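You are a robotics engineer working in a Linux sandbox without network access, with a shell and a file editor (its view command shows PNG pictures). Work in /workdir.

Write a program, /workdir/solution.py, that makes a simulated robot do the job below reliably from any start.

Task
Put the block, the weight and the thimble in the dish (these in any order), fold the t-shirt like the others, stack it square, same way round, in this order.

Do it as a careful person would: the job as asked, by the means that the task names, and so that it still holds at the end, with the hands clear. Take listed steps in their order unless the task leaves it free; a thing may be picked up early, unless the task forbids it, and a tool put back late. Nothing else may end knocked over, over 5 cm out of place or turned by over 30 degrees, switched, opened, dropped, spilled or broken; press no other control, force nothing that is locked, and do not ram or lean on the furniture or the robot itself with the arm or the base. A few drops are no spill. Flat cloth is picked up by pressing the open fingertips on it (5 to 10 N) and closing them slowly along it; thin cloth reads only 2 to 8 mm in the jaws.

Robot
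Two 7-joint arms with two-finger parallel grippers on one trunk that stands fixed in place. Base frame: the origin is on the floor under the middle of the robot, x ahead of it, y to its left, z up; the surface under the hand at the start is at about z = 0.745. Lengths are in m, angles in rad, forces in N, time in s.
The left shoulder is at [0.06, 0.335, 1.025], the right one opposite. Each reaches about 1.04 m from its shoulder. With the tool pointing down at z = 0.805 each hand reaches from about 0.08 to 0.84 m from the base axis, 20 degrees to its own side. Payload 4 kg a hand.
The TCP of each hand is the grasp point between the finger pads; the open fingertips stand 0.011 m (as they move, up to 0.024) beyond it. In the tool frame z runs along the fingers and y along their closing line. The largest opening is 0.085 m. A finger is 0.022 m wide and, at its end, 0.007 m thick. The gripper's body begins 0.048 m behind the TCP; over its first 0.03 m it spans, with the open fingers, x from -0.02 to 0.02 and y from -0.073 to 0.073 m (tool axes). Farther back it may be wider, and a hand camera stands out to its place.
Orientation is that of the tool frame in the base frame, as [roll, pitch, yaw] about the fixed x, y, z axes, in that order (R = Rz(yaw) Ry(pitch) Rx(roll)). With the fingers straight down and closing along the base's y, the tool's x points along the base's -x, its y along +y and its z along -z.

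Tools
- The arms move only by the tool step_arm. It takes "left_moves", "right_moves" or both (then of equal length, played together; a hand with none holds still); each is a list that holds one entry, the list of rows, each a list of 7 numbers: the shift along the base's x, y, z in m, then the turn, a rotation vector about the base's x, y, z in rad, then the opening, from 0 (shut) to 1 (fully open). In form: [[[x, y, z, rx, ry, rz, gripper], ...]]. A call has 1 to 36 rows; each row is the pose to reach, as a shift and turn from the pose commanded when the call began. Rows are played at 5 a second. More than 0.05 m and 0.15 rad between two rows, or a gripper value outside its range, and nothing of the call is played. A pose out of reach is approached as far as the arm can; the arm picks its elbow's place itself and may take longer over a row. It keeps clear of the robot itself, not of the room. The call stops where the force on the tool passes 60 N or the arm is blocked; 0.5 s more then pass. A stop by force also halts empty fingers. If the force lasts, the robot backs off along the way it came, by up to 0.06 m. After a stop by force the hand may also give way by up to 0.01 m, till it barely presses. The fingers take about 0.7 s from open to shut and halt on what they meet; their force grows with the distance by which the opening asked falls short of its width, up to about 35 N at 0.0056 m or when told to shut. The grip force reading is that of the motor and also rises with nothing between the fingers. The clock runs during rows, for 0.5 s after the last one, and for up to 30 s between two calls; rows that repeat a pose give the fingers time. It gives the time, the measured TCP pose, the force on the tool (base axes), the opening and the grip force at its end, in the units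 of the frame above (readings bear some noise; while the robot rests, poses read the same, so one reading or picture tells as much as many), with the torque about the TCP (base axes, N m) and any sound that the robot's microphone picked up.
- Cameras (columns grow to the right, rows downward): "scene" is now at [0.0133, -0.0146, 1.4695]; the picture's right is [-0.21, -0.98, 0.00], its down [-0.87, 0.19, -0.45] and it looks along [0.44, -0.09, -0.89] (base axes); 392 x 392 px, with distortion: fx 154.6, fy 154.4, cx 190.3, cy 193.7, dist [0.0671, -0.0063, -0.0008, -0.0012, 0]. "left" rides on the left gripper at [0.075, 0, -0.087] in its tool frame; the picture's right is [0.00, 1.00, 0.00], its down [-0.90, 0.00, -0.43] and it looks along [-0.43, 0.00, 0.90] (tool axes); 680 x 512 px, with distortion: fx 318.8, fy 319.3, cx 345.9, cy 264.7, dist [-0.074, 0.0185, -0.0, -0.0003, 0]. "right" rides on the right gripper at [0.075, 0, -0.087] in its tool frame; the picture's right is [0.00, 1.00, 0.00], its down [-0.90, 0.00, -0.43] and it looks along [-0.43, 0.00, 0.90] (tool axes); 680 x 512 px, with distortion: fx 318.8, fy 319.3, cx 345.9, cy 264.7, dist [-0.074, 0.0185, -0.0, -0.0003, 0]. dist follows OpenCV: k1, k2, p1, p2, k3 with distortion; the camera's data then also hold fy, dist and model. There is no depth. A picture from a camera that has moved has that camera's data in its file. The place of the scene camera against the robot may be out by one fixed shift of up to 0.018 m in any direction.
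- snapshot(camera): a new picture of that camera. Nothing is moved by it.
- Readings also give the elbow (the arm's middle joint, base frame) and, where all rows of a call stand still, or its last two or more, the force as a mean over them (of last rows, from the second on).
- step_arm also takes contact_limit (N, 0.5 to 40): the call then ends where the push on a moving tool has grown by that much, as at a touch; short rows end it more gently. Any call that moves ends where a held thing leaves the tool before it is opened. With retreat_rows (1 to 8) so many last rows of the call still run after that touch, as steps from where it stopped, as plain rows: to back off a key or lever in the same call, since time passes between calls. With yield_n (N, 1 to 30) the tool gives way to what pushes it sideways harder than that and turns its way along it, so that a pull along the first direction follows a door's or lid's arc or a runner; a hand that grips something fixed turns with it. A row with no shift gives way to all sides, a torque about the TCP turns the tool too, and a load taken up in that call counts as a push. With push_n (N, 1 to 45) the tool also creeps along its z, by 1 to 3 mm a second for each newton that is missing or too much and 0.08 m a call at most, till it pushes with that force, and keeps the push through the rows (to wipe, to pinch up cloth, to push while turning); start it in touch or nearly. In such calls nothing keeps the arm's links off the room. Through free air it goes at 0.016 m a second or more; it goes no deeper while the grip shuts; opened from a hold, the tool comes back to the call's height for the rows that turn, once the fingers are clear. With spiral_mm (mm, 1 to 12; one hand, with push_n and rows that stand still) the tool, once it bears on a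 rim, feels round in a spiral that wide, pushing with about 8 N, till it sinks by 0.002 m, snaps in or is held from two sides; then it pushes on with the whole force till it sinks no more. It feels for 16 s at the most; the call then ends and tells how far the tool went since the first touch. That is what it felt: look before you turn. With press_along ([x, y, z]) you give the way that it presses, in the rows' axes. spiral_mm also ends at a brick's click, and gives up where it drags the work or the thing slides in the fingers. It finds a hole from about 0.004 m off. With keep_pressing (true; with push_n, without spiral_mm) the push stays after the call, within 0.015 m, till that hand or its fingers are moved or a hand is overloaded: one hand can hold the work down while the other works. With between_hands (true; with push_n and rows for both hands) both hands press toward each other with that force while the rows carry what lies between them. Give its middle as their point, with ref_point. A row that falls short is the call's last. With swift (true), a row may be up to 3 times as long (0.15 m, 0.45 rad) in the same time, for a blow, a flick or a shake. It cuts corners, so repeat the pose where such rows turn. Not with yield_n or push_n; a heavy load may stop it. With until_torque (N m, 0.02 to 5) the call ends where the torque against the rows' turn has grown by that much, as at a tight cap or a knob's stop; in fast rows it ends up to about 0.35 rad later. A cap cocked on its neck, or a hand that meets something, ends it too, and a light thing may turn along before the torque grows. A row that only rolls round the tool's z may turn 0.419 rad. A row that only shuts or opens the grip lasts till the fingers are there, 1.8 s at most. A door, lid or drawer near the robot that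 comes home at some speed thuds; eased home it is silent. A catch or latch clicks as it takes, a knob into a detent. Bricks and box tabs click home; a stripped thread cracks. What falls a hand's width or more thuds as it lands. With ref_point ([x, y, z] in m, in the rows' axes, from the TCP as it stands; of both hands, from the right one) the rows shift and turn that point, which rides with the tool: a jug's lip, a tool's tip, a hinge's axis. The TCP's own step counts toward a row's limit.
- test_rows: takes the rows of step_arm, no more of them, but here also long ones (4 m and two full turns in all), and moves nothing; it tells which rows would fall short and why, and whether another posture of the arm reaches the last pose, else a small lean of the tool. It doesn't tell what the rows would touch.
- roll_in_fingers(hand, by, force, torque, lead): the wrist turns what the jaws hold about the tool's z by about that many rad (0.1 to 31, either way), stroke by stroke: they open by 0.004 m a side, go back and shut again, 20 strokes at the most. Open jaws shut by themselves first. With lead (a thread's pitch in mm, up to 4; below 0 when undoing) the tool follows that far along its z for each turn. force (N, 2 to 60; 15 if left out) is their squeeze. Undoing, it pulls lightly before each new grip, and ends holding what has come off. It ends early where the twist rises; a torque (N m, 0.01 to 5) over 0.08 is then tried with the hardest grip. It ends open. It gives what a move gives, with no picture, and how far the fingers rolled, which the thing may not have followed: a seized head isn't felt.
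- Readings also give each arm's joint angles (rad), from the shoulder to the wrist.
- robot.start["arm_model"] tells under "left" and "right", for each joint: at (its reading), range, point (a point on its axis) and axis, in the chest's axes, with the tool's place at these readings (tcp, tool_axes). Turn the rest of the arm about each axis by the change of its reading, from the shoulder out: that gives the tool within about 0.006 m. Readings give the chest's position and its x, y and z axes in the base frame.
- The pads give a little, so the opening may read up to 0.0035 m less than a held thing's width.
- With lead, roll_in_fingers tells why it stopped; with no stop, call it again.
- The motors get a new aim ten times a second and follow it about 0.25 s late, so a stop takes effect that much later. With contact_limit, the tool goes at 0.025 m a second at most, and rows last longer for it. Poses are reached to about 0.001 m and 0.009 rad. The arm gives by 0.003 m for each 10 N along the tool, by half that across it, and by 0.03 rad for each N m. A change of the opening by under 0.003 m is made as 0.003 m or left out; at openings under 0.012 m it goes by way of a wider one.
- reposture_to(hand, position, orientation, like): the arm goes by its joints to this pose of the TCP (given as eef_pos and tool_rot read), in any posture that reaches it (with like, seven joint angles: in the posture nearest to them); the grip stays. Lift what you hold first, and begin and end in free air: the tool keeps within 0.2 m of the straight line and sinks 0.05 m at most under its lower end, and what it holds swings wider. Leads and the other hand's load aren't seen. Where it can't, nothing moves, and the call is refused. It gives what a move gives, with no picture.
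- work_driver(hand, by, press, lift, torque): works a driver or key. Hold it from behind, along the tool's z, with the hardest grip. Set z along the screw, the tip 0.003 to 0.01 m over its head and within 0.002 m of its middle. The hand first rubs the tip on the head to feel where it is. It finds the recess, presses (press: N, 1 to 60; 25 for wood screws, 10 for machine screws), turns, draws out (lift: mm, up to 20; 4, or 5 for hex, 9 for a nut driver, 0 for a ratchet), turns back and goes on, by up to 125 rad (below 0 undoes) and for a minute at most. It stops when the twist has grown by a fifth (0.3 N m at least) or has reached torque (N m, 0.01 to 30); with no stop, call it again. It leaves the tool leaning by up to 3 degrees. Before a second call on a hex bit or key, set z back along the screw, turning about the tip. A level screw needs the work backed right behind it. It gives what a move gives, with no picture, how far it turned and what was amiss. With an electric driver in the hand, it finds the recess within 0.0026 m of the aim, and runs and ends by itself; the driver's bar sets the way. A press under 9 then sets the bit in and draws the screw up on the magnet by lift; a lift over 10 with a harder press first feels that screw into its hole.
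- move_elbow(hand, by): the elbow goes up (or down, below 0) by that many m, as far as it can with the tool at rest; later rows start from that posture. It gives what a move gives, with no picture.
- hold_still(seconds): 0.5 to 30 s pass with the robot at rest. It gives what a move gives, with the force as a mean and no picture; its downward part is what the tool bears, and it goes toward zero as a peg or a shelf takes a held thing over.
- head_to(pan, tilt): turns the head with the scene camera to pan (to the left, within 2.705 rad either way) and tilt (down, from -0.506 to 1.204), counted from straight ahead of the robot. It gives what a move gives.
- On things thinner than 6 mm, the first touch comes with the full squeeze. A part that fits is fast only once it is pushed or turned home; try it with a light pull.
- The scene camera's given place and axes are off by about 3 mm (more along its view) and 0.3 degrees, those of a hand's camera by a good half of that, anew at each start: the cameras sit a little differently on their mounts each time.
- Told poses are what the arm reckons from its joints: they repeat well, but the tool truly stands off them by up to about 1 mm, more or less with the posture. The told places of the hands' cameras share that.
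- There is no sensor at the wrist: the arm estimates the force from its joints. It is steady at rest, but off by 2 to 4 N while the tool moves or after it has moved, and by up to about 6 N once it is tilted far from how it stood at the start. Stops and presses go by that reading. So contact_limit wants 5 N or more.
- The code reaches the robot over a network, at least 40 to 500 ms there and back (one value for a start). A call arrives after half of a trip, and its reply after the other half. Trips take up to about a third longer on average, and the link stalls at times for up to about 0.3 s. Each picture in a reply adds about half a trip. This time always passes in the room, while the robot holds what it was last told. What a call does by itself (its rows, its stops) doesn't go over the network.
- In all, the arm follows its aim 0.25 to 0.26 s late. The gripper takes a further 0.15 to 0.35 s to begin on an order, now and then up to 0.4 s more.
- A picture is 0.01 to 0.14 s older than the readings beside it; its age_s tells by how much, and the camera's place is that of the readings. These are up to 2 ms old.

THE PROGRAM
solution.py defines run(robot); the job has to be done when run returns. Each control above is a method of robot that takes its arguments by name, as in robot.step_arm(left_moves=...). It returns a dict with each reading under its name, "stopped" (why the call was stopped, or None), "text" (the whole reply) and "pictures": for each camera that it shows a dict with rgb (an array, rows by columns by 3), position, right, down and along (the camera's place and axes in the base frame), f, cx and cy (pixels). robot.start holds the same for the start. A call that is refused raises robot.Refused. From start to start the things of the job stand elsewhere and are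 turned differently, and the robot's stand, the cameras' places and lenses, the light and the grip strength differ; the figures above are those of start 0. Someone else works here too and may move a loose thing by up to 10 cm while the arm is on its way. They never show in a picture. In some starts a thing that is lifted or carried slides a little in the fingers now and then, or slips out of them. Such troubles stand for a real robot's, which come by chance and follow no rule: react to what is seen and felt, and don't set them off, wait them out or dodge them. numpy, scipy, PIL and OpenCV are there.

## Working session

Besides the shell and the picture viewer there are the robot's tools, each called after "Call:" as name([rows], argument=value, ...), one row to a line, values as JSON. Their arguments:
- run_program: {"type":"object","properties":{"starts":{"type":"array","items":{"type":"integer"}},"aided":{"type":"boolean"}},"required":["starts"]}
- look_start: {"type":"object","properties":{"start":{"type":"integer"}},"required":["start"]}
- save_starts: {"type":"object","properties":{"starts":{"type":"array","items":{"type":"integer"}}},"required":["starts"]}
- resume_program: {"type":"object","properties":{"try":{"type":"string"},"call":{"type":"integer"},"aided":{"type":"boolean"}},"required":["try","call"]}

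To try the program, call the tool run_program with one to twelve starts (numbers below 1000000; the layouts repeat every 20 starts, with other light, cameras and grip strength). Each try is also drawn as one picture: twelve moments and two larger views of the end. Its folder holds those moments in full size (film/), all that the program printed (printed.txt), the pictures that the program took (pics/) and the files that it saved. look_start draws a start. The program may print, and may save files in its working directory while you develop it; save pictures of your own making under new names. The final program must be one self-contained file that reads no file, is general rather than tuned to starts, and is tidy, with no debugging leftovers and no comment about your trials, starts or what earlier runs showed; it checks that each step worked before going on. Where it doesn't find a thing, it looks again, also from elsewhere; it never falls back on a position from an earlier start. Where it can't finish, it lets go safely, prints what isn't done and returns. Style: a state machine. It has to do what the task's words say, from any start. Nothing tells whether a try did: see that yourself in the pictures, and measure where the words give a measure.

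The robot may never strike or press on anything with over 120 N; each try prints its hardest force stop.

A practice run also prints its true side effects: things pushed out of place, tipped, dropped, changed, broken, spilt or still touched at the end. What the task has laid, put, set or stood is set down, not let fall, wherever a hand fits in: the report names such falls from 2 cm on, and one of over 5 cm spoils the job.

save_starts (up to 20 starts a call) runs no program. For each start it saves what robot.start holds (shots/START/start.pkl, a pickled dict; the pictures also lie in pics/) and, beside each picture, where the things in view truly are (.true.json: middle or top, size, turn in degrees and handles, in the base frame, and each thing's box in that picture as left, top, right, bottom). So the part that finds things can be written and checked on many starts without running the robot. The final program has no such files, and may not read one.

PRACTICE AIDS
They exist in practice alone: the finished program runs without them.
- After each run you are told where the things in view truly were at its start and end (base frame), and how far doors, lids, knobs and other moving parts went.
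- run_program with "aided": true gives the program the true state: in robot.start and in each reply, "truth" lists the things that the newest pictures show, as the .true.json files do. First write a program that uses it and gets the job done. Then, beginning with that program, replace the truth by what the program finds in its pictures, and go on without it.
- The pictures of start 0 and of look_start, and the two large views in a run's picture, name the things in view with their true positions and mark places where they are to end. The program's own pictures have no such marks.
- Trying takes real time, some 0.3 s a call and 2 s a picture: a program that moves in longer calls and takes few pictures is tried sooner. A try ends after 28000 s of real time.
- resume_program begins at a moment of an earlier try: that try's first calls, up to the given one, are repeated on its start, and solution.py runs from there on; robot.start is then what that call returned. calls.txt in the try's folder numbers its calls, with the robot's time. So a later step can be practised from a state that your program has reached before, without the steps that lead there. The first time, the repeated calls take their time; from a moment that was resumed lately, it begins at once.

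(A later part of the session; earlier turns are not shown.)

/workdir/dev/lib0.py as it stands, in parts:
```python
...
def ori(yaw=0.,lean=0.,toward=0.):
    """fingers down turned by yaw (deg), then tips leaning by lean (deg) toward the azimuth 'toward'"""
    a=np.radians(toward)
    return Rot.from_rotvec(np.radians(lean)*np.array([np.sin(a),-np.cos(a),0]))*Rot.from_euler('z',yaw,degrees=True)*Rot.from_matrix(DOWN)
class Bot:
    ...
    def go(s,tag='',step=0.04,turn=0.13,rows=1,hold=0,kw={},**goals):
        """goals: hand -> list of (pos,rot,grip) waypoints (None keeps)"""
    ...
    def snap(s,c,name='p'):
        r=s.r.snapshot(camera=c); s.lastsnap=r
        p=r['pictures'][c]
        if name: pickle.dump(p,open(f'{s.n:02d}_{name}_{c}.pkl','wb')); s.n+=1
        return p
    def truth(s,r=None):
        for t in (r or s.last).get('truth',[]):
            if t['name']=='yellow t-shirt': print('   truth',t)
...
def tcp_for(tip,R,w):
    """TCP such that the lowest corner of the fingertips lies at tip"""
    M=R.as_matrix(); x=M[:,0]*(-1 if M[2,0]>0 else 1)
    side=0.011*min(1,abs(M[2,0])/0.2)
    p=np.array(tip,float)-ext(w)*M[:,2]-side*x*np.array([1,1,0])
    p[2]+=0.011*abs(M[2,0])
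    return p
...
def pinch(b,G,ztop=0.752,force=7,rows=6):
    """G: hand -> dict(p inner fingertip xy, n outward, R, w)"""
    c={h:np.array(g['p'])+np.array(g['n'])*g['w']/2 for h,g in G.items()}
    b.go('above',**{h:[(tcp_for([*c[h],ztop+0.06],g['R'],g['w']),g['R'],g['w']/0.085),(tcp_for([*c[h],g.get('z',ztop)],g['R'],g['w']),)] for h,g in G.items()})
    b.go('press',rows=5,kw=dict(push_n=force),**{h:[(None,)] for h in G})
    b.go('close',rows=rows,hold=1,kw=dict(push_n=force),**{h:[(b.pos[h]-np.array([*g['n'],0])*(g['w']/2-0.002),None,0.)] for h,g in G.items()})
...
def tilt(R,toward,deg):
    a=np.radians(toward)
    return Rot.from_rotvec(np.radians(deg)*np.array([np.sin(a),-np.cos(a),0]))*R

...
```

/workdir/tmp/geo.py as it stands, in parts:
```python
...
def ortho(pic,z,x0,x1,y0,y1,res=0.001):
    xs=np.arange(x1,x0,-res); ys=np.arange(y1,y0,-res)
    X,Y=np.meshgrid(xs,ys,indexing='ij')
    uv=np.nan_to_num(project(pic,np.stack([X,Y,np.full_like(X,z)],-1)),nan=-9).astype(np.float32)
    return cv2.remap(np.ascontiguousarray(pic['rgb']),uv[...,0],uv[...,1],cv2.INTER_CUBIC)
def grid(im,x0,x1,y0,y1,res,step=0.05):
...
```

View /workdir/tmp/a.png

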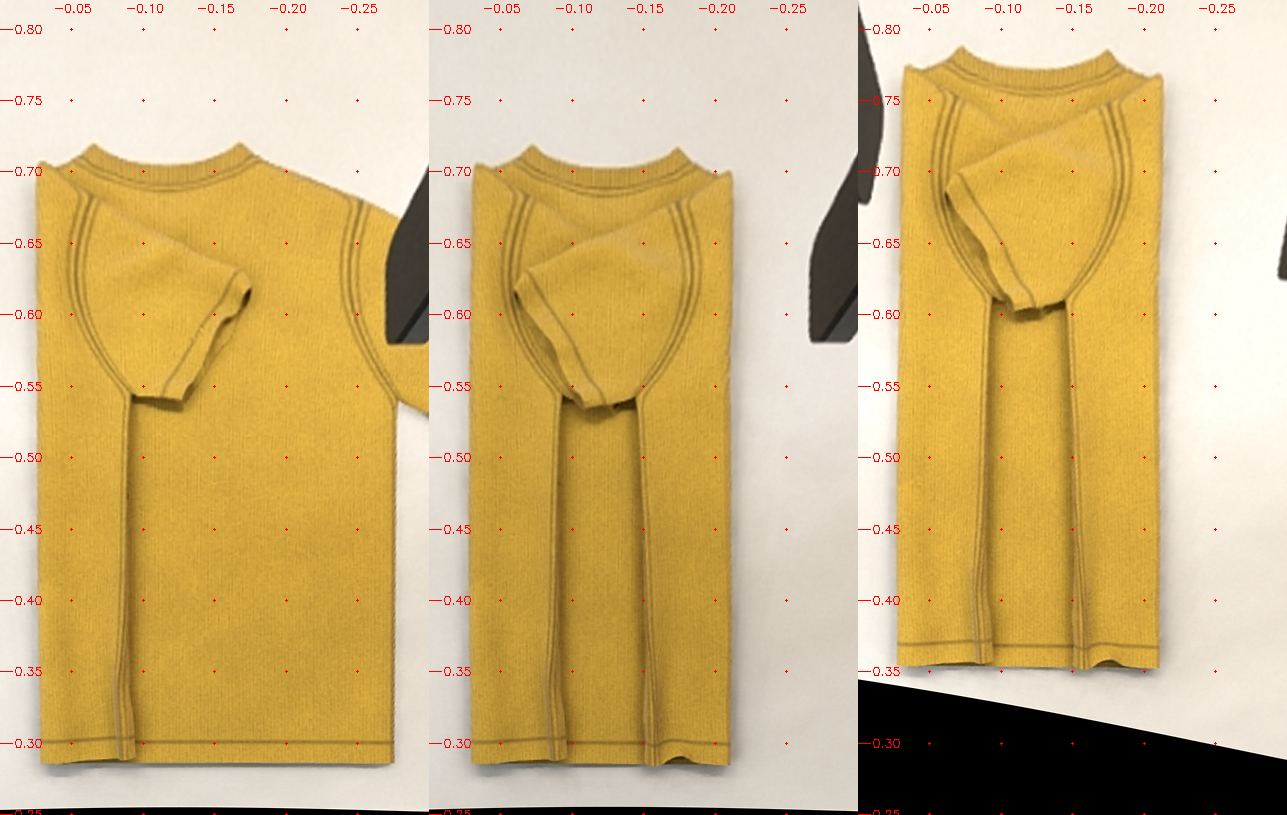

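View /workdir/tmp/b.png

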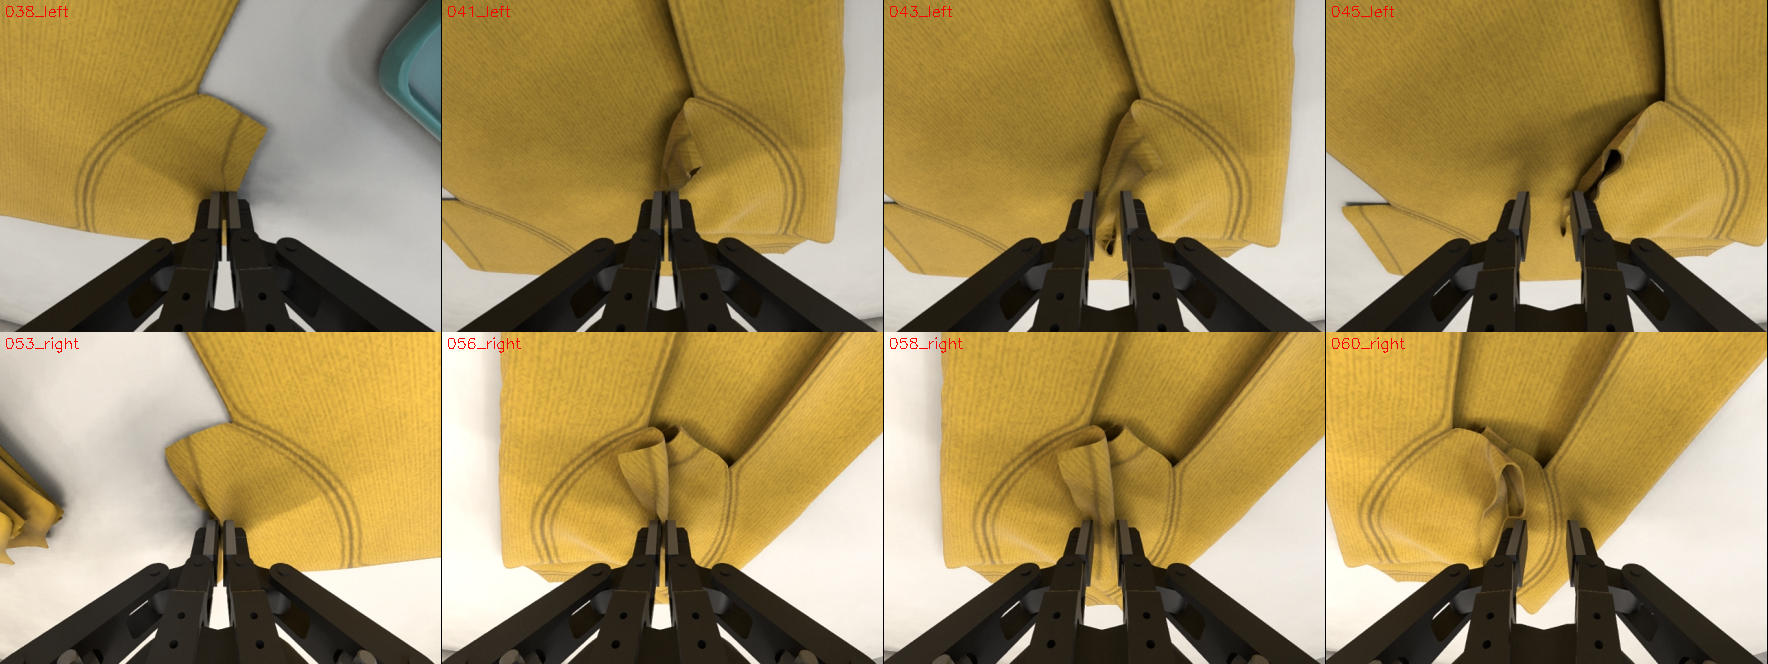

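```bash
cd /workdir; ls; ls dev tmp runs; cat dev/lib0.py; cat dev/e8.py
```

```text
dev
pics
runs
shots
solution.py
start0
tmp
dev:
e1.py
e2.py
e3.py
e4.py
e5.py
e6.py
e7.py
e8.py
lib0.py

runs:
002_start10
003_start0
004_start0
005_start0
006_start0
007_start0
008_start0
009_start0
010_start0

tmp:
a.png
b.png
cat.py
geo.py
m_left.png
m_right.png
m_scene.png
mont.py
ov.py
tr.py
import time, pickle
import numpy as np, cv2
from scipy.spatial.transform import Rotation as Rot, Slerp
DOWN=np.diag([-1.,1.,-1.])
def ori(yaw=0.,lean=0.,toward=0.):
    """fingers down turned by yaw (deg), then tips leaning by lean (deg) toward the azimuth 'toward'"""
    a=np.radians(toward)
    return Rot.from_rotvec(np.radians(lean)*np.array([np.sin(a),-np.cos(a),0]))*Rot.from_euler('z',yaw,degrees=True)*Rot.from_matrix(DOWN)
class Bot:
    def __init__(s,robot):
        s.r=robot; s.last=robot.start; s.pos={}; s.rot={}; s.grip={}; s.n=0
        for h in ('left','right'):
            s.sync(h); s.grip[h]=min(1.,s.last[h+'_grip_width']/0.085)
            if s.grip[h]<0.2 and s.last[h+'_grasp_force']>8: s.grip[h]=0.
        s.t0=time.time(); s.verbose=False
    def sync(s,h):
        s.pos[h]=np.array(s.last[h+'_eef_pos']); s.rot[h]=Rot.from_euler('xyz',s.last[h+'_tool_rot'])
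    def log(s,tag,hands=('left','right')):
        r=s.last
        print(f"[{tag}] t={r['time_s']:.1f} real={time.time()-s.t0:.0f} stop={(r['stopped'] or '')[:90]}")
        for h in hands:
            e=np.linalg.norm(np.array(r[h+'_eef_pos'])-s.pos[h])
            print(f"    {h[0]} p={r[h+'_eef_pos']} e={e*1000:.0f} F={r[h+'_contact_force']} w={r[h+'_grip_width']} g={r[h+'_grasp_force']}"+(f" el={r[h+'_elbow']} q={r[h+'_joint angles']}" if s.verbose else ''))
    def play(s,paths,tag='',**kw):
        """paths: hand -> list of (pos,rot,grip), one per row"""
        n=max(len(p) for p in paths.values())
        paths={h:p+[p[-1]]*(n-len(p)) for h,p in paths.items()}
        for i in range(0,n,36):
            args={}
            for h,p in paths.items():
                args[h+'_moves']=[[[*map(float,q[0]-s.pos[h]),*map(float,(q[1]*s.rot[h].inv()).as_rotvec()),float(q[2])] for q in p[i:i+36]]]
            s.last=s.r.step_arm(**args,**kw)
            for h,p in paths.items():
                s.pos[h],s.rot[h],s.grip[h]=p[min(i+35,n-1)]
                if s.last['stopped'] or 'push_n' in kw: s.sync(h)
            s.log(tag,list(paths))
            if s.last['stopped']: break
        return s.last
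    def go(s,tag='',step=0.04,turn=0.13,rows=1,hold=0,kw={},**goals):
        """goals: hand -> list of (pos,rot,grip) waypoints (None keeps)"""
        cur={h:(s.pos[h],s.rot[h],s.grip[h]) for h in goals}; paths={h:[] for h in goals}
        for k in range(max(len(g) for g in goals.values())):
            nxt={}
            for h,g in goals.items():
                w=tuple(g[k])+(None,)*3 if k<len(g) else (None,)*3
                nxt[h]=(cur[h][0] if w[0] is None else np.array(w[0],float),cur[h][1] if w[1] is None else w[1],cur[h][2] if w[2] is None else w[2])
            n=int(np.ceil(max([rows]+[max(np.linalg.norm(nxt[h][0]-cur[h][0])/step,(nxt[h][1]*cur[h][1].inv()).magnitude()/turn) for h in goals])))
            for h in goals:
                a,b=cur[h],nxt[h]; rv=(b[1]*a[1].inv()).as_rotvec()
                for i in range(1,n+1):
                    u=i/n; paths[h].append((a[0]+u*(b[0]-a[0]),Rot.from_rotvec(u*rv)*a[1],a[2]+u*(b[2]-a[2])))
            cur=nxt
        for h in goals: paths[h]+=[paths[h][-1]]*hold
        return s.play(paths,tag,**kw)
    def snap(s,c,name='p'):
        r=s.r.snapshot(camera=c); s.lastsnap=r
        p=r['pictures'][c]
        if name: pickle.dump(p,open(f'{s.n:02d}_{name}_{c}.pkl','wb')); s.n+=1
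        return p
    def truth(s,r=None):
        for t in (r or s.last).get('truth',[]):
            if t['name']=='yellow t-shirt': print('   truth',t)
def ext(w):
    return 0.024-0.0572*(1-np.sqrt(1-((w/2-0.005)/0.0572)**2))
def az(v): return np.degrees(np.arctan2(v[1],v[0]))
def tcp_for(tip,R,w):
    """TCP such that the lowest corner of the fingertips lies at tip"""
    M=R.as_matrix(); x=M[:,0]*(-1 if M[2,0]>0 else 1)
    side=0.011*min(1,abs(M[2,0])/0.2)
    p=np.array(tip,float)-ext(w)*M[:,2]-side*x*np.array([1,1,0])
    p[2]+=0.011*abs(M[2,0])
    return p
def tip_of(p,R,w): return np.array(p)-tcp_for([0,0,0],R,w)
def shirt(b,r=None):
    return [t for t in (r or b.lastsnap)['truth'] if t['name']=='yellow t-shirt'][0]
def pinch(b,G,ztop=0.752,force=7,rows=6):
    """G: hand -> dict(p inner fingertip xy, n outward, R, w)"""
    c={h:np.array(g['p'])+np.array(g['n'])*g['w']/2 for h,g in G.items()}
    b.go('above',**{h:[(tcp_for([*c[h],ztop+0.06],g['R'],g['w']),g['R'],g['w']/0.085),(tcp_for([*c[h],g.get('z',ztop)],g['R'],g['w']),)] for h,g in G.items()})
    b.go('press',rows=5,kw=dict(push_n=force),**{h:[(None,)] for h in G})
    b.go('close',rows=rows,hold=1,kw=dict(push_n=force),**{h:[(b.pos[h]-np.array([*g['n'],0])*(g['w']/2-0.002),None,0.)] for h,g in G.items()})
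def unit(a): return np.array([np.cos(np.radians(a)),np.sin(np.radians(a))])
def roll(b,**by):
    n=int(np.ceil(max(abs(v) for v in by.values())/23))
    b.play({h:[(b.pos[h],b.rot[h]*Rot.from_euler('z',-v*(i+1)/n,degrees=True),b.grip[h]) for i in range(n)] for h,v in by.items()},'roll')
def tilt(R,toward,deg):
    a=np.radians(toward)
    return Rot.from_rotvec(np.radians(deg)*np.array([np.sin(a),-np.cos(a),0]))*R

def arc(b,G,height=(0.65,0.25),n=16,z0=0.749,z1=0.014,tag='fold'):
    paths={}
    for h,g in G.items():
        p,q=np.array(g['p']),np.array(g['q']); r=g.get('r',np.linalg.norm(q-p)/2); paths[h]=[]
        R0=b.rot[h]; rv=(g['R1']*R0.inv()).as_rotvec()
        for t in np.linspace(0,1,n+1)[1:]:
            R=Rot.from_rotvec(t*rv)*R0
            hgt=r*(height[0]*(1-abs(2*t-1))+height[1]*np.sin(np.pi*t))
            paths[h].append((tcp_for([*(p+t*(q-p)),z0+hgt+z1*min(1,4*t)],R,0),R,0.))
    b.play(paths,tag)
SH={'left':np.array([0.06,0.335,1.025]),'right':np.array([0.06,-0.335,1.025])}
def wdist(h,tip,R): return np.linalg.norm(np.array(tip)-0.333*R.as_matrix()[:,2]-SH[h])
def reach(h,tip,R,toward=None,lo=0.29,hi=0.705):
    if toward is None: toward=az(np.array(tip)-SH[h])
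    for d in sorted(np.arange(-50,51,1.),key=abs):
        Q=tilt(R,toward,d)
        if lo<=wdist(h,tip,Q)<=hi: return Q
    print('no reach',h,tip); return R
def side_fold(b,x0,y0,sg,far,near,w,inside,tl):
    wh=0.036
    nc=np.array([-0.513,0.858*sg]); cuff=np.array([x0+0.296,y0+sg*0.231])
    G={near:dict(p=np.array([x0+0.02,y0+sg*(0.165-wh+0.003)]),n=np.array([0,sg]),R=ori(0,3,-90*sg),w=wh,R1=ori(0,10,90*sg),z=0.749),
       far:dict(p=cuff-nc*(w+inside),n=nc,R=tilt(ori(31*sg,8,31*sg),az(-nc),tl),w=w,R1=ori(-25*sg,12,-25*sg),z=0.749)}
    pinch(b,G)
    b.snap(far)
    for h,f in ((near,0.095),(far,0.102)):
        g=G[h]; g['q']=np.array([g['p'][0],2*(y0+sg*f)-g['p'][1]])
    arc(b,G)
    b.snap(far)
    low=0.004 if sg>0 else 0.001
    b.go('open',**{far:[(b.pos[far]-[0,0,low],None,0.17)],near:[(None,None,0.2)]},hold=2)
    b.snap(far)
    out=np.array([-0.45,-0.89*sg,0]); outn=np.array([0,-sg,0])
    b.go('sweep',step=0.012,**{far:[(b.pos[far]+out*0.04,None,0.3)],near:[(b.pos[near]+outn*0.025,None,0.3)]})
    b.snap(far)
    up=np.array([0,-sg*0.01,0.06])
    b.go('up',left=[(b.pos['left']+up,),([0.45,0.3,1.05],ori(30),1)],right=[(b.pos['right']+up,),([0.43,-0.117,1.02],ori(0),1)],hold=1)
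    b.snap('right','top'); b.truth(b.lastsnap)
def run(robot):
    b=Bot(robot)
    side_fold(b,0.287,-0.118,1,'left','right',0.024,-0.002,4)
    t=shirt(b); c=t['own_corners'][0]
    side_fold(b,c[0],c[1]+0.165,-1,'right','left',0.026,0.003,0)
    t=shirt(b); nk=np.array(t['neck'])
    R=ori(-45); p=nk[:2]-[0.03,0]
    b.go('above',right=[(tcp_for([*p,0.80],R,0),R,0),(tcp_for([*p,0.749],R,0),)])
    b.go('press',rows=4,right=[(None,)],kw=dict(push_n=5))
    b.go('slide',step=0.015,right=[(b.pos['right']+[0.07,0,0],ori(-45,12,0))],kw=dict(push_n=5))
    b.go('up',right=[(b.pos['right']+[0,0,0.06],),([0.5,-0.117,1.02],ori(-10),1)],hold=1)
    b.snap('right','top'); b.truth(b.lastsnap)
```

```bash
cd /workdir; cat dev/e7.py; cat dev/e6.py; cat tmp/geo.py tmp/ov.py tmp/cat.py
```

```text
def side_fold(b,x0,y0,sg,far,near):
    w=0.026; wh=0.036
    nc=np.array([-0.513,0.858*sg]); cuff=np.array([x0+0.296,y0+sg*0.231])
    G={near:dict(p=np.array([x0+0.02,y0+sg*(0.165-wh+0.003)]),n=np.array([0,sg]),R=ori(0,3,-90*sg),w=wh,R1=ori(0,15,90*sg),z=0.749),
       far:dict(p=cuff-nc*(w+0.003),n=nc,R=ori(31*sg,10,31*sg),w=w,R1=ori(-25*sg,12,-25*sg),z=0.749)}
    pinch(b,G)
    b.snap(near)
    for h,f in ((near,0.094),(far,0.099)):
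        g=G[h]; g['q']=np.array([g['p'][0],2*(y0+sg*f)-g['p'][1]])
    arc(b,G)
    b.snap(near)
    b.go('open',left=[(None,None,0.35)],right=[(None,None,0.35)])
    up=np.array([0,-sg*0.015,0.06])
    b.go('up',left=[(b.pos['left']+up,),([0.45,0.3,1.05],ori(30),1)],right=[(b.pos['right']+up,),([0.43,-0.117,1.02],ori(0),1)],hold=1)
    b.snap('right','top'); b.truth(b.lastsnap)
def run(robot):
    b=Bot(robot)
    side_fold(b,0.287,-0.118,1,'left','right')
    t=shirt(b); c=t['own_corners'][0]
    side_fold(b,c[0],c[1]+0.165,-1,'right','left')
    t=shirt(b); c=np.array(sorted(t['corners'])[:2]); x0=c[:,0].mean(); y0=c[:,1].mean()
    b.verbose=True
    b.go('apart',left=[([0.35,y0+0.2,0.92],ori(90,20,-90))],right=[([0.35,y0-0.15,0.92],ori(-90,20,90))])
    w=0.038; G={}
    for h,sg in (('left',1),('right',-1)):
        p=np.array([x0+w-0.003,y0+sg*0.078])
        G[h]=dict(p=p,n=np.array([-1,0]),R=tilt(ori(90*sg,20,-90*sg),0,5),w=w,z=0.752,R1=tilt(ori(90*sg,20,-90*sg),180,5),q=np.array([x0+0.41-w-0.06,p[1]]),r=0.19)
    pinch(b,G)
    b.snap('left'); b.snap('right')
    arc(b,G,height=(0.6,0.35),n=20,z1=0.022)
    b.snap('left'); b.snap('right')
    b.go('open',left=[(None,None,0.4)],right=[(None,None,0.4)])
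    up=np.array([0.015,0,0.06])
    b.go('up',left=[(b.pos['left']+up,),([0.45,0.25,1.0],ori(60),1)],right=[(b.pos['right']+up,),([0.5,-0.117,1.0],ori(-20),1)],hold=1)
    b.snap('right','top'); b.truth(b.lastsnap)
def run(robot):
    b=Bot(robot)
    n=unit(154); E=np.array([0.362,-0.078]); w=0.06
    R=tilt(ori(-116),154+180,8)
    b.go('apart',left=[([0.55,0.15,0.92],ori(30,40,-90)),],right=[([0.40,-0.117,0.9],ori(-116))])
    pinch(b,{'right':dict(p=E-n*(w-0.006),n=n,R=R,w=w)},ztop=0.755)
    b.snap('right')
    p=tip_of(b.pos['right'],R,0)
    R1=ori(-98)
    b.go('lift',step=0.03,right=[(tcp_for([*(p[:2]-n*0.08),0.86],R,0),),(tcp_for([*(p[:2]-n*0.16),1.01],R,0),ori(-116))],hold=2)
    b.snap('left'); b.snap('right'); b.snap('scene')
    u=unit(-8); c=np.array([0.424,-0.479])
    b.go('carry',step=0.03,right=[(tcp_for([*(c+u*0.13),1.02],R1,0),R1)],left=[([0.48,-0.15,0.92],)],hold=2)
    b.snap('left')
    b.go('lay',step=0.02,right=[(tcp_for([*(c+u*0.115),0.975],R1,0),),(tcp_for([*(c+u*0.0),0.88],R1,0),)])
    b.snap('left')
    b.go('lay',step=0.02,right=[(tcp_for([*(c-u*0.08),0.81],R1,0),),(tcp_for([*(c-u*0.095),0.80],R1,0),)])
    b.snap('left')
    b.go('open',right=[(None,None,0.6)])
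    b.go('up',right=[(b.pos['right']+[0,0,0.07],),([0.42,-0.479,1.02],ori(-90),1)],left=[([0.5,0.1,1.0],)],hold=2)
    b.snap('right','top'); b.truth(b.lastsnap)
import numpy as np, cv2
def project(pic, P):
    P=np.asarray(P,float)-np.asarray(pic['position'])
    x=P@np.asarray(pic['right']); y=P@np.asarray(pic['down']); z=P@np.asarray(pic['along'])
    z=np.where(z>1e-3,z,np.nan)
    x=x/z; y=y/z
    k1,k2,p1,p2,k3=pic.get('dist',[0]*5)
    r2=x*x+y*y
    d=1+r2*(k1+r2*(k2+r2*k3))
    u=x*d+2*p1*x*y+p2*(r2+2*x*x); v=y*d+p1*(r2+2*y*y)+2*p2*x*y
    return np.stack([pic['f']*u+pic['cx'],pic.get('fy',pic['f'])*v+pic['cy']],-1)
def ortho(pic,z,x0,x1,y0,y1,res=0.001):
    xs=np.arange(x1,x0,-res); ys=np.arange(y1,y0,-res)
    X,Y=np.meshgrid(xs,ys,indexing='ij')
    uv=np.nan_to_num(project(pic,np.stack([X,Y,np.full_like(X,z)],-1)),nan=-9).astype(np.float32)
    return cv2.remap(np.ascontiguousarray(pic['rgb']),uv[...,0],uv[...,1],cv2.INTER_CUBIC)
def grid(im,x0,x1,y0,y1,res,step=0.05):
    im=im.copy()
    for x in np.arange(np.ceil(x0/step)*step,x1,step):
        r=int(round((x1-x)/res)); cv2.line(im,(0,r),(12,r),(255,0,0),1); cv2.putText(im,f'{x:.2f}',(14,r+4),0,0.4,(255,0,0),1)
        for y in np.arange(np.ceil(y0/step)*step,y1,step):
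            c=int(round((y1-y)/res)); cv2.circle(im,(c,r),1,(255,0,0),-1)
    for y in np.arange(np.ceil(y0/step)*step,y1,step):
        c=int(round((y1-y)/res)); cv2.putText(im,f'{y:.2f}',(c-18,12),0,0.4,(255,0,0),1)
    return im
import sys,pickle; sys.path.insert(0,'/workdir/tmp')
from geo import *
# ov.py z x0 x1 y0 y1 res files
z,x0,x1,y0,y1,res=map(float,sys.argv[1:7])
ims=[grid(ortho(pickle.load(open(f,'rb')),z,x0,x1,y0,y1,res),x0,x1,y0,y1,res) for f in sys.argv[7:]]
cv2.imwrite('/workdir/tmp/a.png',np.hstack(ims)[:,:,::-1])
import sys,cv2,numpy as np
# usage: cat.py out cols scale files...
out,cols,sc=sys.argv[1],int(sys.argv[2]),float(sys.argv[3])
ims=[]
for f in sys.argv[4:]:
    im=cv2.imread(f); h=int(512*sc); w=int(680*sc)
    s=min(h/im.shape[0],w/im.shape[1]); im=cv2.resize(im,None,fx=s,fy=s,interpolation=cv2.INTER_AREA if s<1 else cv2.INTER_CUBIC)
    c=np.zeros((h,w,3),np.uint8); c[:min(h,im.shape[0]),:min(w,im.shape[1])]=im[:h,:w]
    cv2.putText(c,f.split('/')[-1][:-4],(4,16),0,0.5,(0,0,255),1); ims.append(c)
while len(ims)%cols: ims.append(np.zeros_like(ims[0]))
cv2.imwrite(out,np.vstack([np.hstack(ims[i:i+cols]) for i in range(0,len(ims),cols)]))
```

View /workdir/start0/pics/000_scene.png

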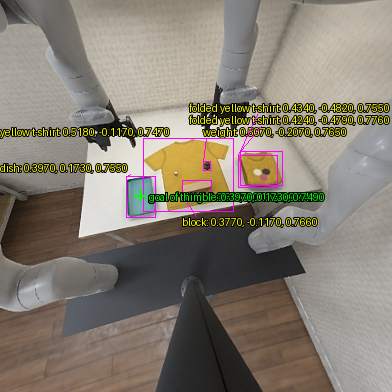

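```bash
cd /workdir; ls start0/pics; cat shots/0/pics/000_scene.true.json 2>/dev/null | head -c 5000; ls shots/0/pics; ls runs/010_start0 runs/010_start0/film; tail -5 runs/010_start0/calls.txt | cut -c1-300
```

```text
000_left.json
000_left.png
000_right.json
000_right.png
000_scene.json
000_scene.png
{"time_s": 0.0, "things": [{"name": "block", "centre": [0.377, -0.117, 0.766], "size": [0.15, 0.045, 0.035], "yaw": -87.0, "tilt": 0, "foot_top_z": [0.748, 0.783], "box": [182, 180, 211, 195]}, {"name": "dish", "top": [0.397, 0.173, 0.749], "size": [0.12, 0.2], "yaw": -90.0}, {"name": "weight", "centre": [0.507, -0.207, 0.765], "size": [0.044, 0.044, 0.036], "yaw": 90.0, "tilt": 0, "foot_top_z": [0.747, 0.783], "box": [203, 161, 210, 170]}, {"name": "thimble", "centre": [0.487, -0.025, 0.761], "size": [0.021, 0.021, 0.024], "yaw": 93.0, "tilt": 0, "foot_top_z": [0.749, 0.773]}, {"name": "yellow t-shirt", "centre": [0.518, -0.117, 0.747], "corners": [[0.287, 0.05, 0.747], [0.287, -0.283, 0.747], [0.633, -0.369, 0.748], [0.633, 0.136, 0.748]], "top_z": 0.752, "own_corners": [[0.287, -0.283, 0.747], [0.287, 0.05, 0.747], [0.633, 0.136, 0.748], [0.633, -0.369, 0.748]], "lies_open": 1.0, "neck": [0.721, -0.117, 0.747], "box": [143, 138, 233, 211]}, {"name": "dish", "centre": [0.397, 0.173, 0.755], "size": [0.13, 0.21, 0.02], "yaw": -90.0, "tilt": 0, "foot_top_z": [0.745, 0.765], "box": [126, 176, 155, 217]}, {"name": "folded yellow t-shirt", "centre": [0.424, -0.479, 0.776], "size": [0.189, 0.229, 0.021], "yaw": -98.0, "tilt": 0, "foot_top_z": [0.766, 0.787], "box": [240, 151, 282, 185]}, {"name": "folded yellow t-shirt", "centre": [0.434, -0.482, 0.755], "size": [0.189, 0.229, 0.021], "yaw": -100.0, "tilt": 0, "foot_top_z": [0.743, 0.767], "box": [238, 155, 277, 187]}]}000_left.json
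000_left.png
000_left.true.json
000_right.json
000_right.png
000_right.true.json
000_scene.json
000_scene.png
000_scene.true.json
runs/010_start0:
00_p_left.pkl
01_p_left.pkl
02_p_left.pkl
03_p_left.pkl
04_top_right.pkl
05_p_right.pkl
06_p_right.pkl
07_p_right.pkl
08_p_right.pkl
09_top_right.pkl
10_top_right.pkl
calls.txt
film
film.png
pics
printed.txt
solution.py

runs/010_start0/film:
00_42s.png
01_49s.png
02_49s.png
03_57s.png
04_64s.png
05_70s.png
06_70s.png
07_76s.png
08_84s.png
09_90s.png
10_90s.png
11_93s.png
50 86.6 s step_arm
51 88.0 s step_arm
52 89.6 s step_arm
53 92.4 s step_arm
54 92.5 s snapshot
```

```bash
cd /workdir; python3 tmp/ov.py 0.75 0.25 0.85 -0.65 0.1 0.001 runs/010_start0/10_top_right.pkl; cp tmp/a.png tmp/b.png; python3 - <<'E'
import pickle,sys
sys.path.insert(0,'tmp')
from geo import *
s=pickle.load(open('shots/0/start.pkl','rb'))
p=s['pictures']['right']
cv2.imwrite('tmp/a.png',grid(ortho(p,0.787,0.25,0.62,-0.65,-0.3,0.0006),0.25,0.62,-0.65,-0.3,0.0006)[:,:,::-1])
E
```

```text
(no output)
```

View /workdir/tmp/b.png

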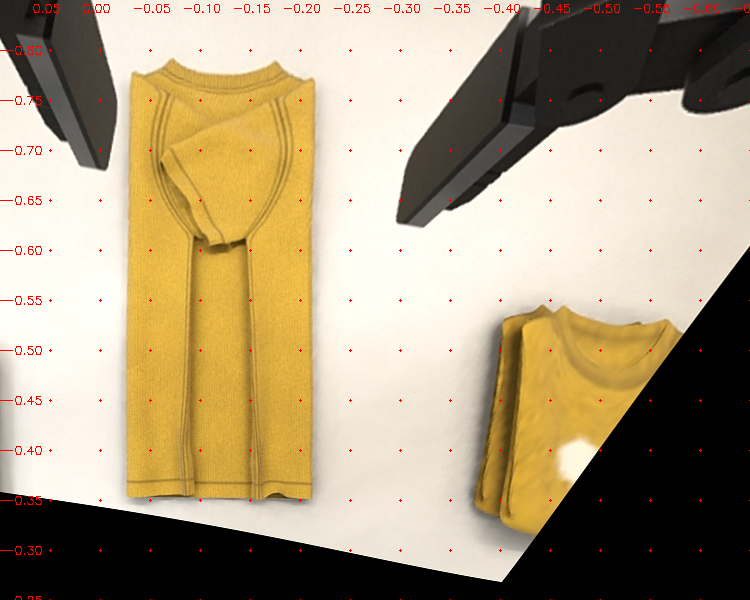

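View /workdir/tmp/a.png

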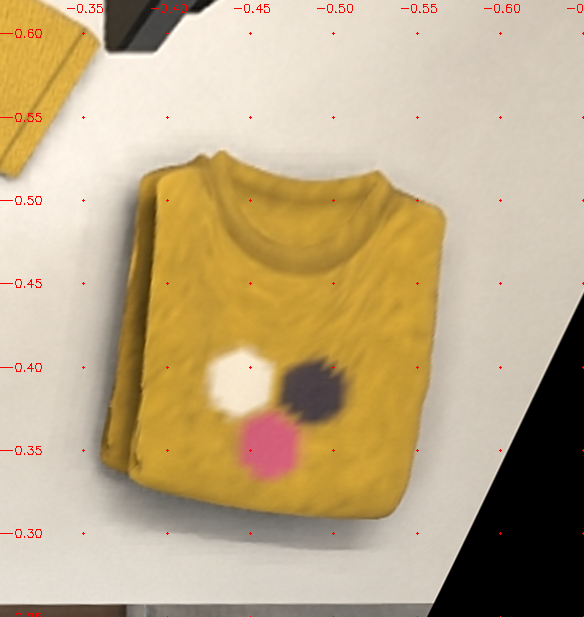

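```bash
cd /workdir; cat > dev/e9.py <<'E'
def run(robot):
    b=Bot(robot); x0=0.353; y0=-0.117
    b.go('apart',left=[([0.38,y0+0.2,0.92],ori(90,22,-90),0.45)],right=[([0.38,y0-0.13,0.92],ori(-90,22,90),0.45)])
    w=0.036; G={}
    for h,sg in (('left',1),('right',-1)):
        p=np.array([x0+w-0.004,y0+sg*0.064])
        G[h]=dict(p=p,n=np.array([-1,0]),R=tilt(ori(90*sg,22,-90*sg),0,4),w=w,z=0.749,R1=tilt(ori(90*sg,22,-90*sg),180,8))
    pinch(b,G)
    b.snap('left'); b.snap('right')
    r=0.212-0.032
    def at(h,dx,z,u):
        g=G[h]; R=Rot.from_rotvec(u*(g['R1']*g['R'].inv()).as_rotvec())*g['R']
        return (tcp_for([g['p'][0]+dx,g['p'][1],0.749+z],R,0),R,0.)
    b.go('lift',step=0.02,**{h:[at(h,0.02,0.05,0.1),at(h,0.05,r,0.5)] for h in G},hold=2)
    b.snap('left'); b.snap('right'); b.snap('scene'); b.truth(b.lastsnap)
    b.go('lay',step=0.02,**{h:[at(h,0.05+0.6*r,0.55*r,0.8),at(h,0.05+r,0.022,1)] for h in G},hold=2)
    b.snap('left'); b.snap('right'); b.truth(b.lastsnap)
    b.go('open',**{h:[(None,None,0.2)] for h in G},hold=2)
    b.go('sweep',step=0.012,**{h:[(b.pos[h]+[0.035,0,0],None,0.3)] for h in G})
    b.snap('left'); b.snap('right')
    up=np.array([0.01,0,0.06])
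    b.go('up',left=[(b.pos['left']+up,),([0.45,0.25,1.0],ori(60),1)],right=[(b.pos['right']+up,),([0.5,-0.117,1.0],ori(-20),1)],hold=2)
    b.snap('right','top'); b.truth(b.lastsnap)
E
cat dev/lib0.py dev/e9.py > solution.py
```

```text
(no output)
```

Call:
resume_program(try="010_start0", call=54, aided=true)

```text
start 0: the program ran to its end; ended at 117 s after 19 calls; force stops 0; side effects: none; picture: runs/011_start0/film.png
truly, at the start (base frame, m): block middle [0.377, -0.117, 0.766], turned -87.0 degrees; dish top [0.397, 0.173, 0.749], turned -90.0 degrees; weight middle [0.507, -0.207, 0.765], turned 90.0 degrees; thimble middle [0.487, -0.025, 0.761], turned 93.0 degrees; yellow t-shirt middle [0.518, -0.117, 0.747], its own corners (two of the hem, then the upper outer ends) [[0.287, -0.283, 0.747], [0.287, 0.05, 0.747], [0.633, 0.136, 0.748], [0.633, -0.369, 0.748]], the middle of its top edge [0.721, -0.117, 0.747], 100% lying open; dish middle [0.397, 0.173, 0.755], turned -90.0 degrees; folded yellow t-shirt middle [0.424, -0.479, 0.776], turned -98.0 degrees; folded yellow t-shirt middle [0.434, -0.482, 0.755], turned -100.0 degrees
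truly, at the end (base frame, m): block middle [0.398, 0.199, 0.766], turned -180.0 degrees; dish top [0.397, 0.176, 0.749], turned -90.0 degrees; weight middle [0.357, 0.145, 0.767], turned 90.0 degrees; thimble middle [0.442, 0.143, 0.761], turned 93.0 degrees; yellow t-shirt middle [0.605, -0.12, 0.756], its own corners (two of the hem, then the upper outer ends) [[0.639, -0.161, 0.781], [0.645, -0.084, 0.765], [0.664, -0.17, 0.758], [0.664, -0.068, 0.766]], the middle of its top edge [0.756, -0.121, 0.747], 34% lying open; dish middle [0.397, 0.176, 0.755], turned -90.0 degrees; folded yellow t-shirt middle [0.424, -0.479, 0.776], turned -98.0 degrees; folded yellow t-shirt middle [0.434, -0.482, 0.755], turned -100.0 degrees
 -0.2471, 0.9195] e=1 F=[3.1, -0.5, 1.2] w=0.0389 g=0.2
[above] t=97.7 real=10 stop=
    l p=[0.3659, -0.0549, 0.7748] e=1 F=[0.8, -0.2, 1.1] w=0.0348 g=0.0
    r p=[0.3646, -0.1789, 0.7737] e=1 F=[-1.1, -1.1, 1.5] w=0.0359 g=0.1
[press] t=99.2 real=21 stop=
    l p=[0.3659, -0.0568, 0.7722] e=0 F=[1.0, 1.1, 6.6] w=0.0352 g=0.4
    r p=[0.3652, -0.1783, 0.7719] e=0 F=[-1.9, -2.4, 5.5] w=0.0359 g=0.8
[close] t=101.8 real=43 stop=
    l p=[0.3818, -0.0576, 0.7742] e=0 F=[-1.6, -0.7, 8.2] w=0.0052 g=5.6
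    r p=[0.3803, -0.1784, 0.7746] e=0 F=[-0.1, -1.4, 7.1] w=0.0033 g=34.6
[lift] t=105.1 real=74 stop=
    l p=[0.4361, -0.0533, 0.9515] e=4 F=[0.8, -1.1, 0.1] w=0.0048 g=4.4
    r p=[0.4364, -0.1797, 0.9526] e=3 F=[0.6, -1.3, 0.3] w=0.0033 g=35.3
   truth {'name': 'yellow t-shirt', 'centre': [0.573, -0.12, 0.795], 'corners': [[0.421, -0.043, 0.926], [0.427, -0.203, 0.931], [0.748, -0.212, 0.75], [0.748, -0.03, 0.751]], 'top_z': 0.946, 'own_corners': [[0.435, -0.155, 0.943], [0.428, -0.082, 0.94], [0.664, -0.17, 0.758], [0.663, -0.068, 0.766]], 'lies_open': 0.43, 'neck': [0.756, -0.121, 0.747]}
[lay] t=109.3 real=112 stop=
    l p=[0.6185, -0.053, 0.7928] e=4 F=[0.9, -0.6, 0.4] w=0.0048 g=4.4
    r p=[0.6187, -0.1801, 0.794] e=3 F=[-0.9, 0.0, 1.0] w=0.0033 g=34.7
   truth {'name': 'yellow t-shirt', 'centre': [0.604, -0.12, 0.756], 'corners': [[0.5, -0.028, 0.755], [0.498, -0.204, 0.755], [0.747, -0.212, 0.75], [0.748, -0.03, 0.75]], 'top_z': 0.789, 'own_corners': [[0.616, -0.155, 0.785], [0.609, -0.082, 0.783], [0.664, -0.17, 0.758], [0.663, -0.068, 0.766]], 'lies_open': 0.34, 'neck': [0.756, -0.121, 0.747]}
[open] t=111.2 real=132 stop=
    l p=[0.6189, -0.0526, 0.7931] e=4 F=[1.2, 0.0, 0.2] w=0.0166 g=0.0
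    r p=[0.6187, -0.1801, 0.7941] e=3 F=[-0.6, -0.7, 0.8] w=0.017 g=0.1
[sweep] t=112.6 real=142 stop=
    l p=[0.6534, -0.0528, 0.7924] e=5 F=[0.2, 1.0, 0.0] w=0.0255 g=0.1
    r p=[0.654, -0.1805, 0.794] e=3 F=[-1.6, 0.4, 0.0] w=0.0252 g=0.1
[up] t=116.5 real=160 stop=
    l p=[0.4499, 0.2517, 0.996] e=4 F=[0.8, -0.1, 0.1] w=0.0847 g=0.0
    r p=[0.5004, -0.1175, 0.9975] e=3 F=[1.3, -1.2, -0.3] w=0.0851 g=0.1
   truth {'name': 'yellow t-shirt', 'centre': [0.605, -0.12, 0.756], 'corners': [[0.5, -0.028, 0.755], [0.498, -0.204, 0.754], [0.747, -0.212, 0.75], [0.748, -0.03, 0.75]], 'top_z': 0.788, 'own_corners': [[0.639, -0.161, 0.781], [0.645, -0.084, 0.765], [0.664, -0.17, 0.758], [0.664, -0.068, 0.766]], 'lies_open': 0.34, 'neck': [0.756, -0.121, 0.747]}
```

```bash
cd /workdir; ls runs/011_start0/pics; python3 tmp/cat.py tmp/a.png 3 0.8 $(ls runs/011_start0/pics/*.png | tail -10)
```

```text
070_right.json
070_right.png
077_left.json
077_left.png
078_right.json
078_right.png
080_left.json
080_left.png
081_right.json
081_right.png
082_scene.json
082_scene.png
084_left.json
084_left.png
085_right.json
085_right.png
089_left.json
089_left.png
090_right.json
090_right.png
092_right.json
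092_right.png
```

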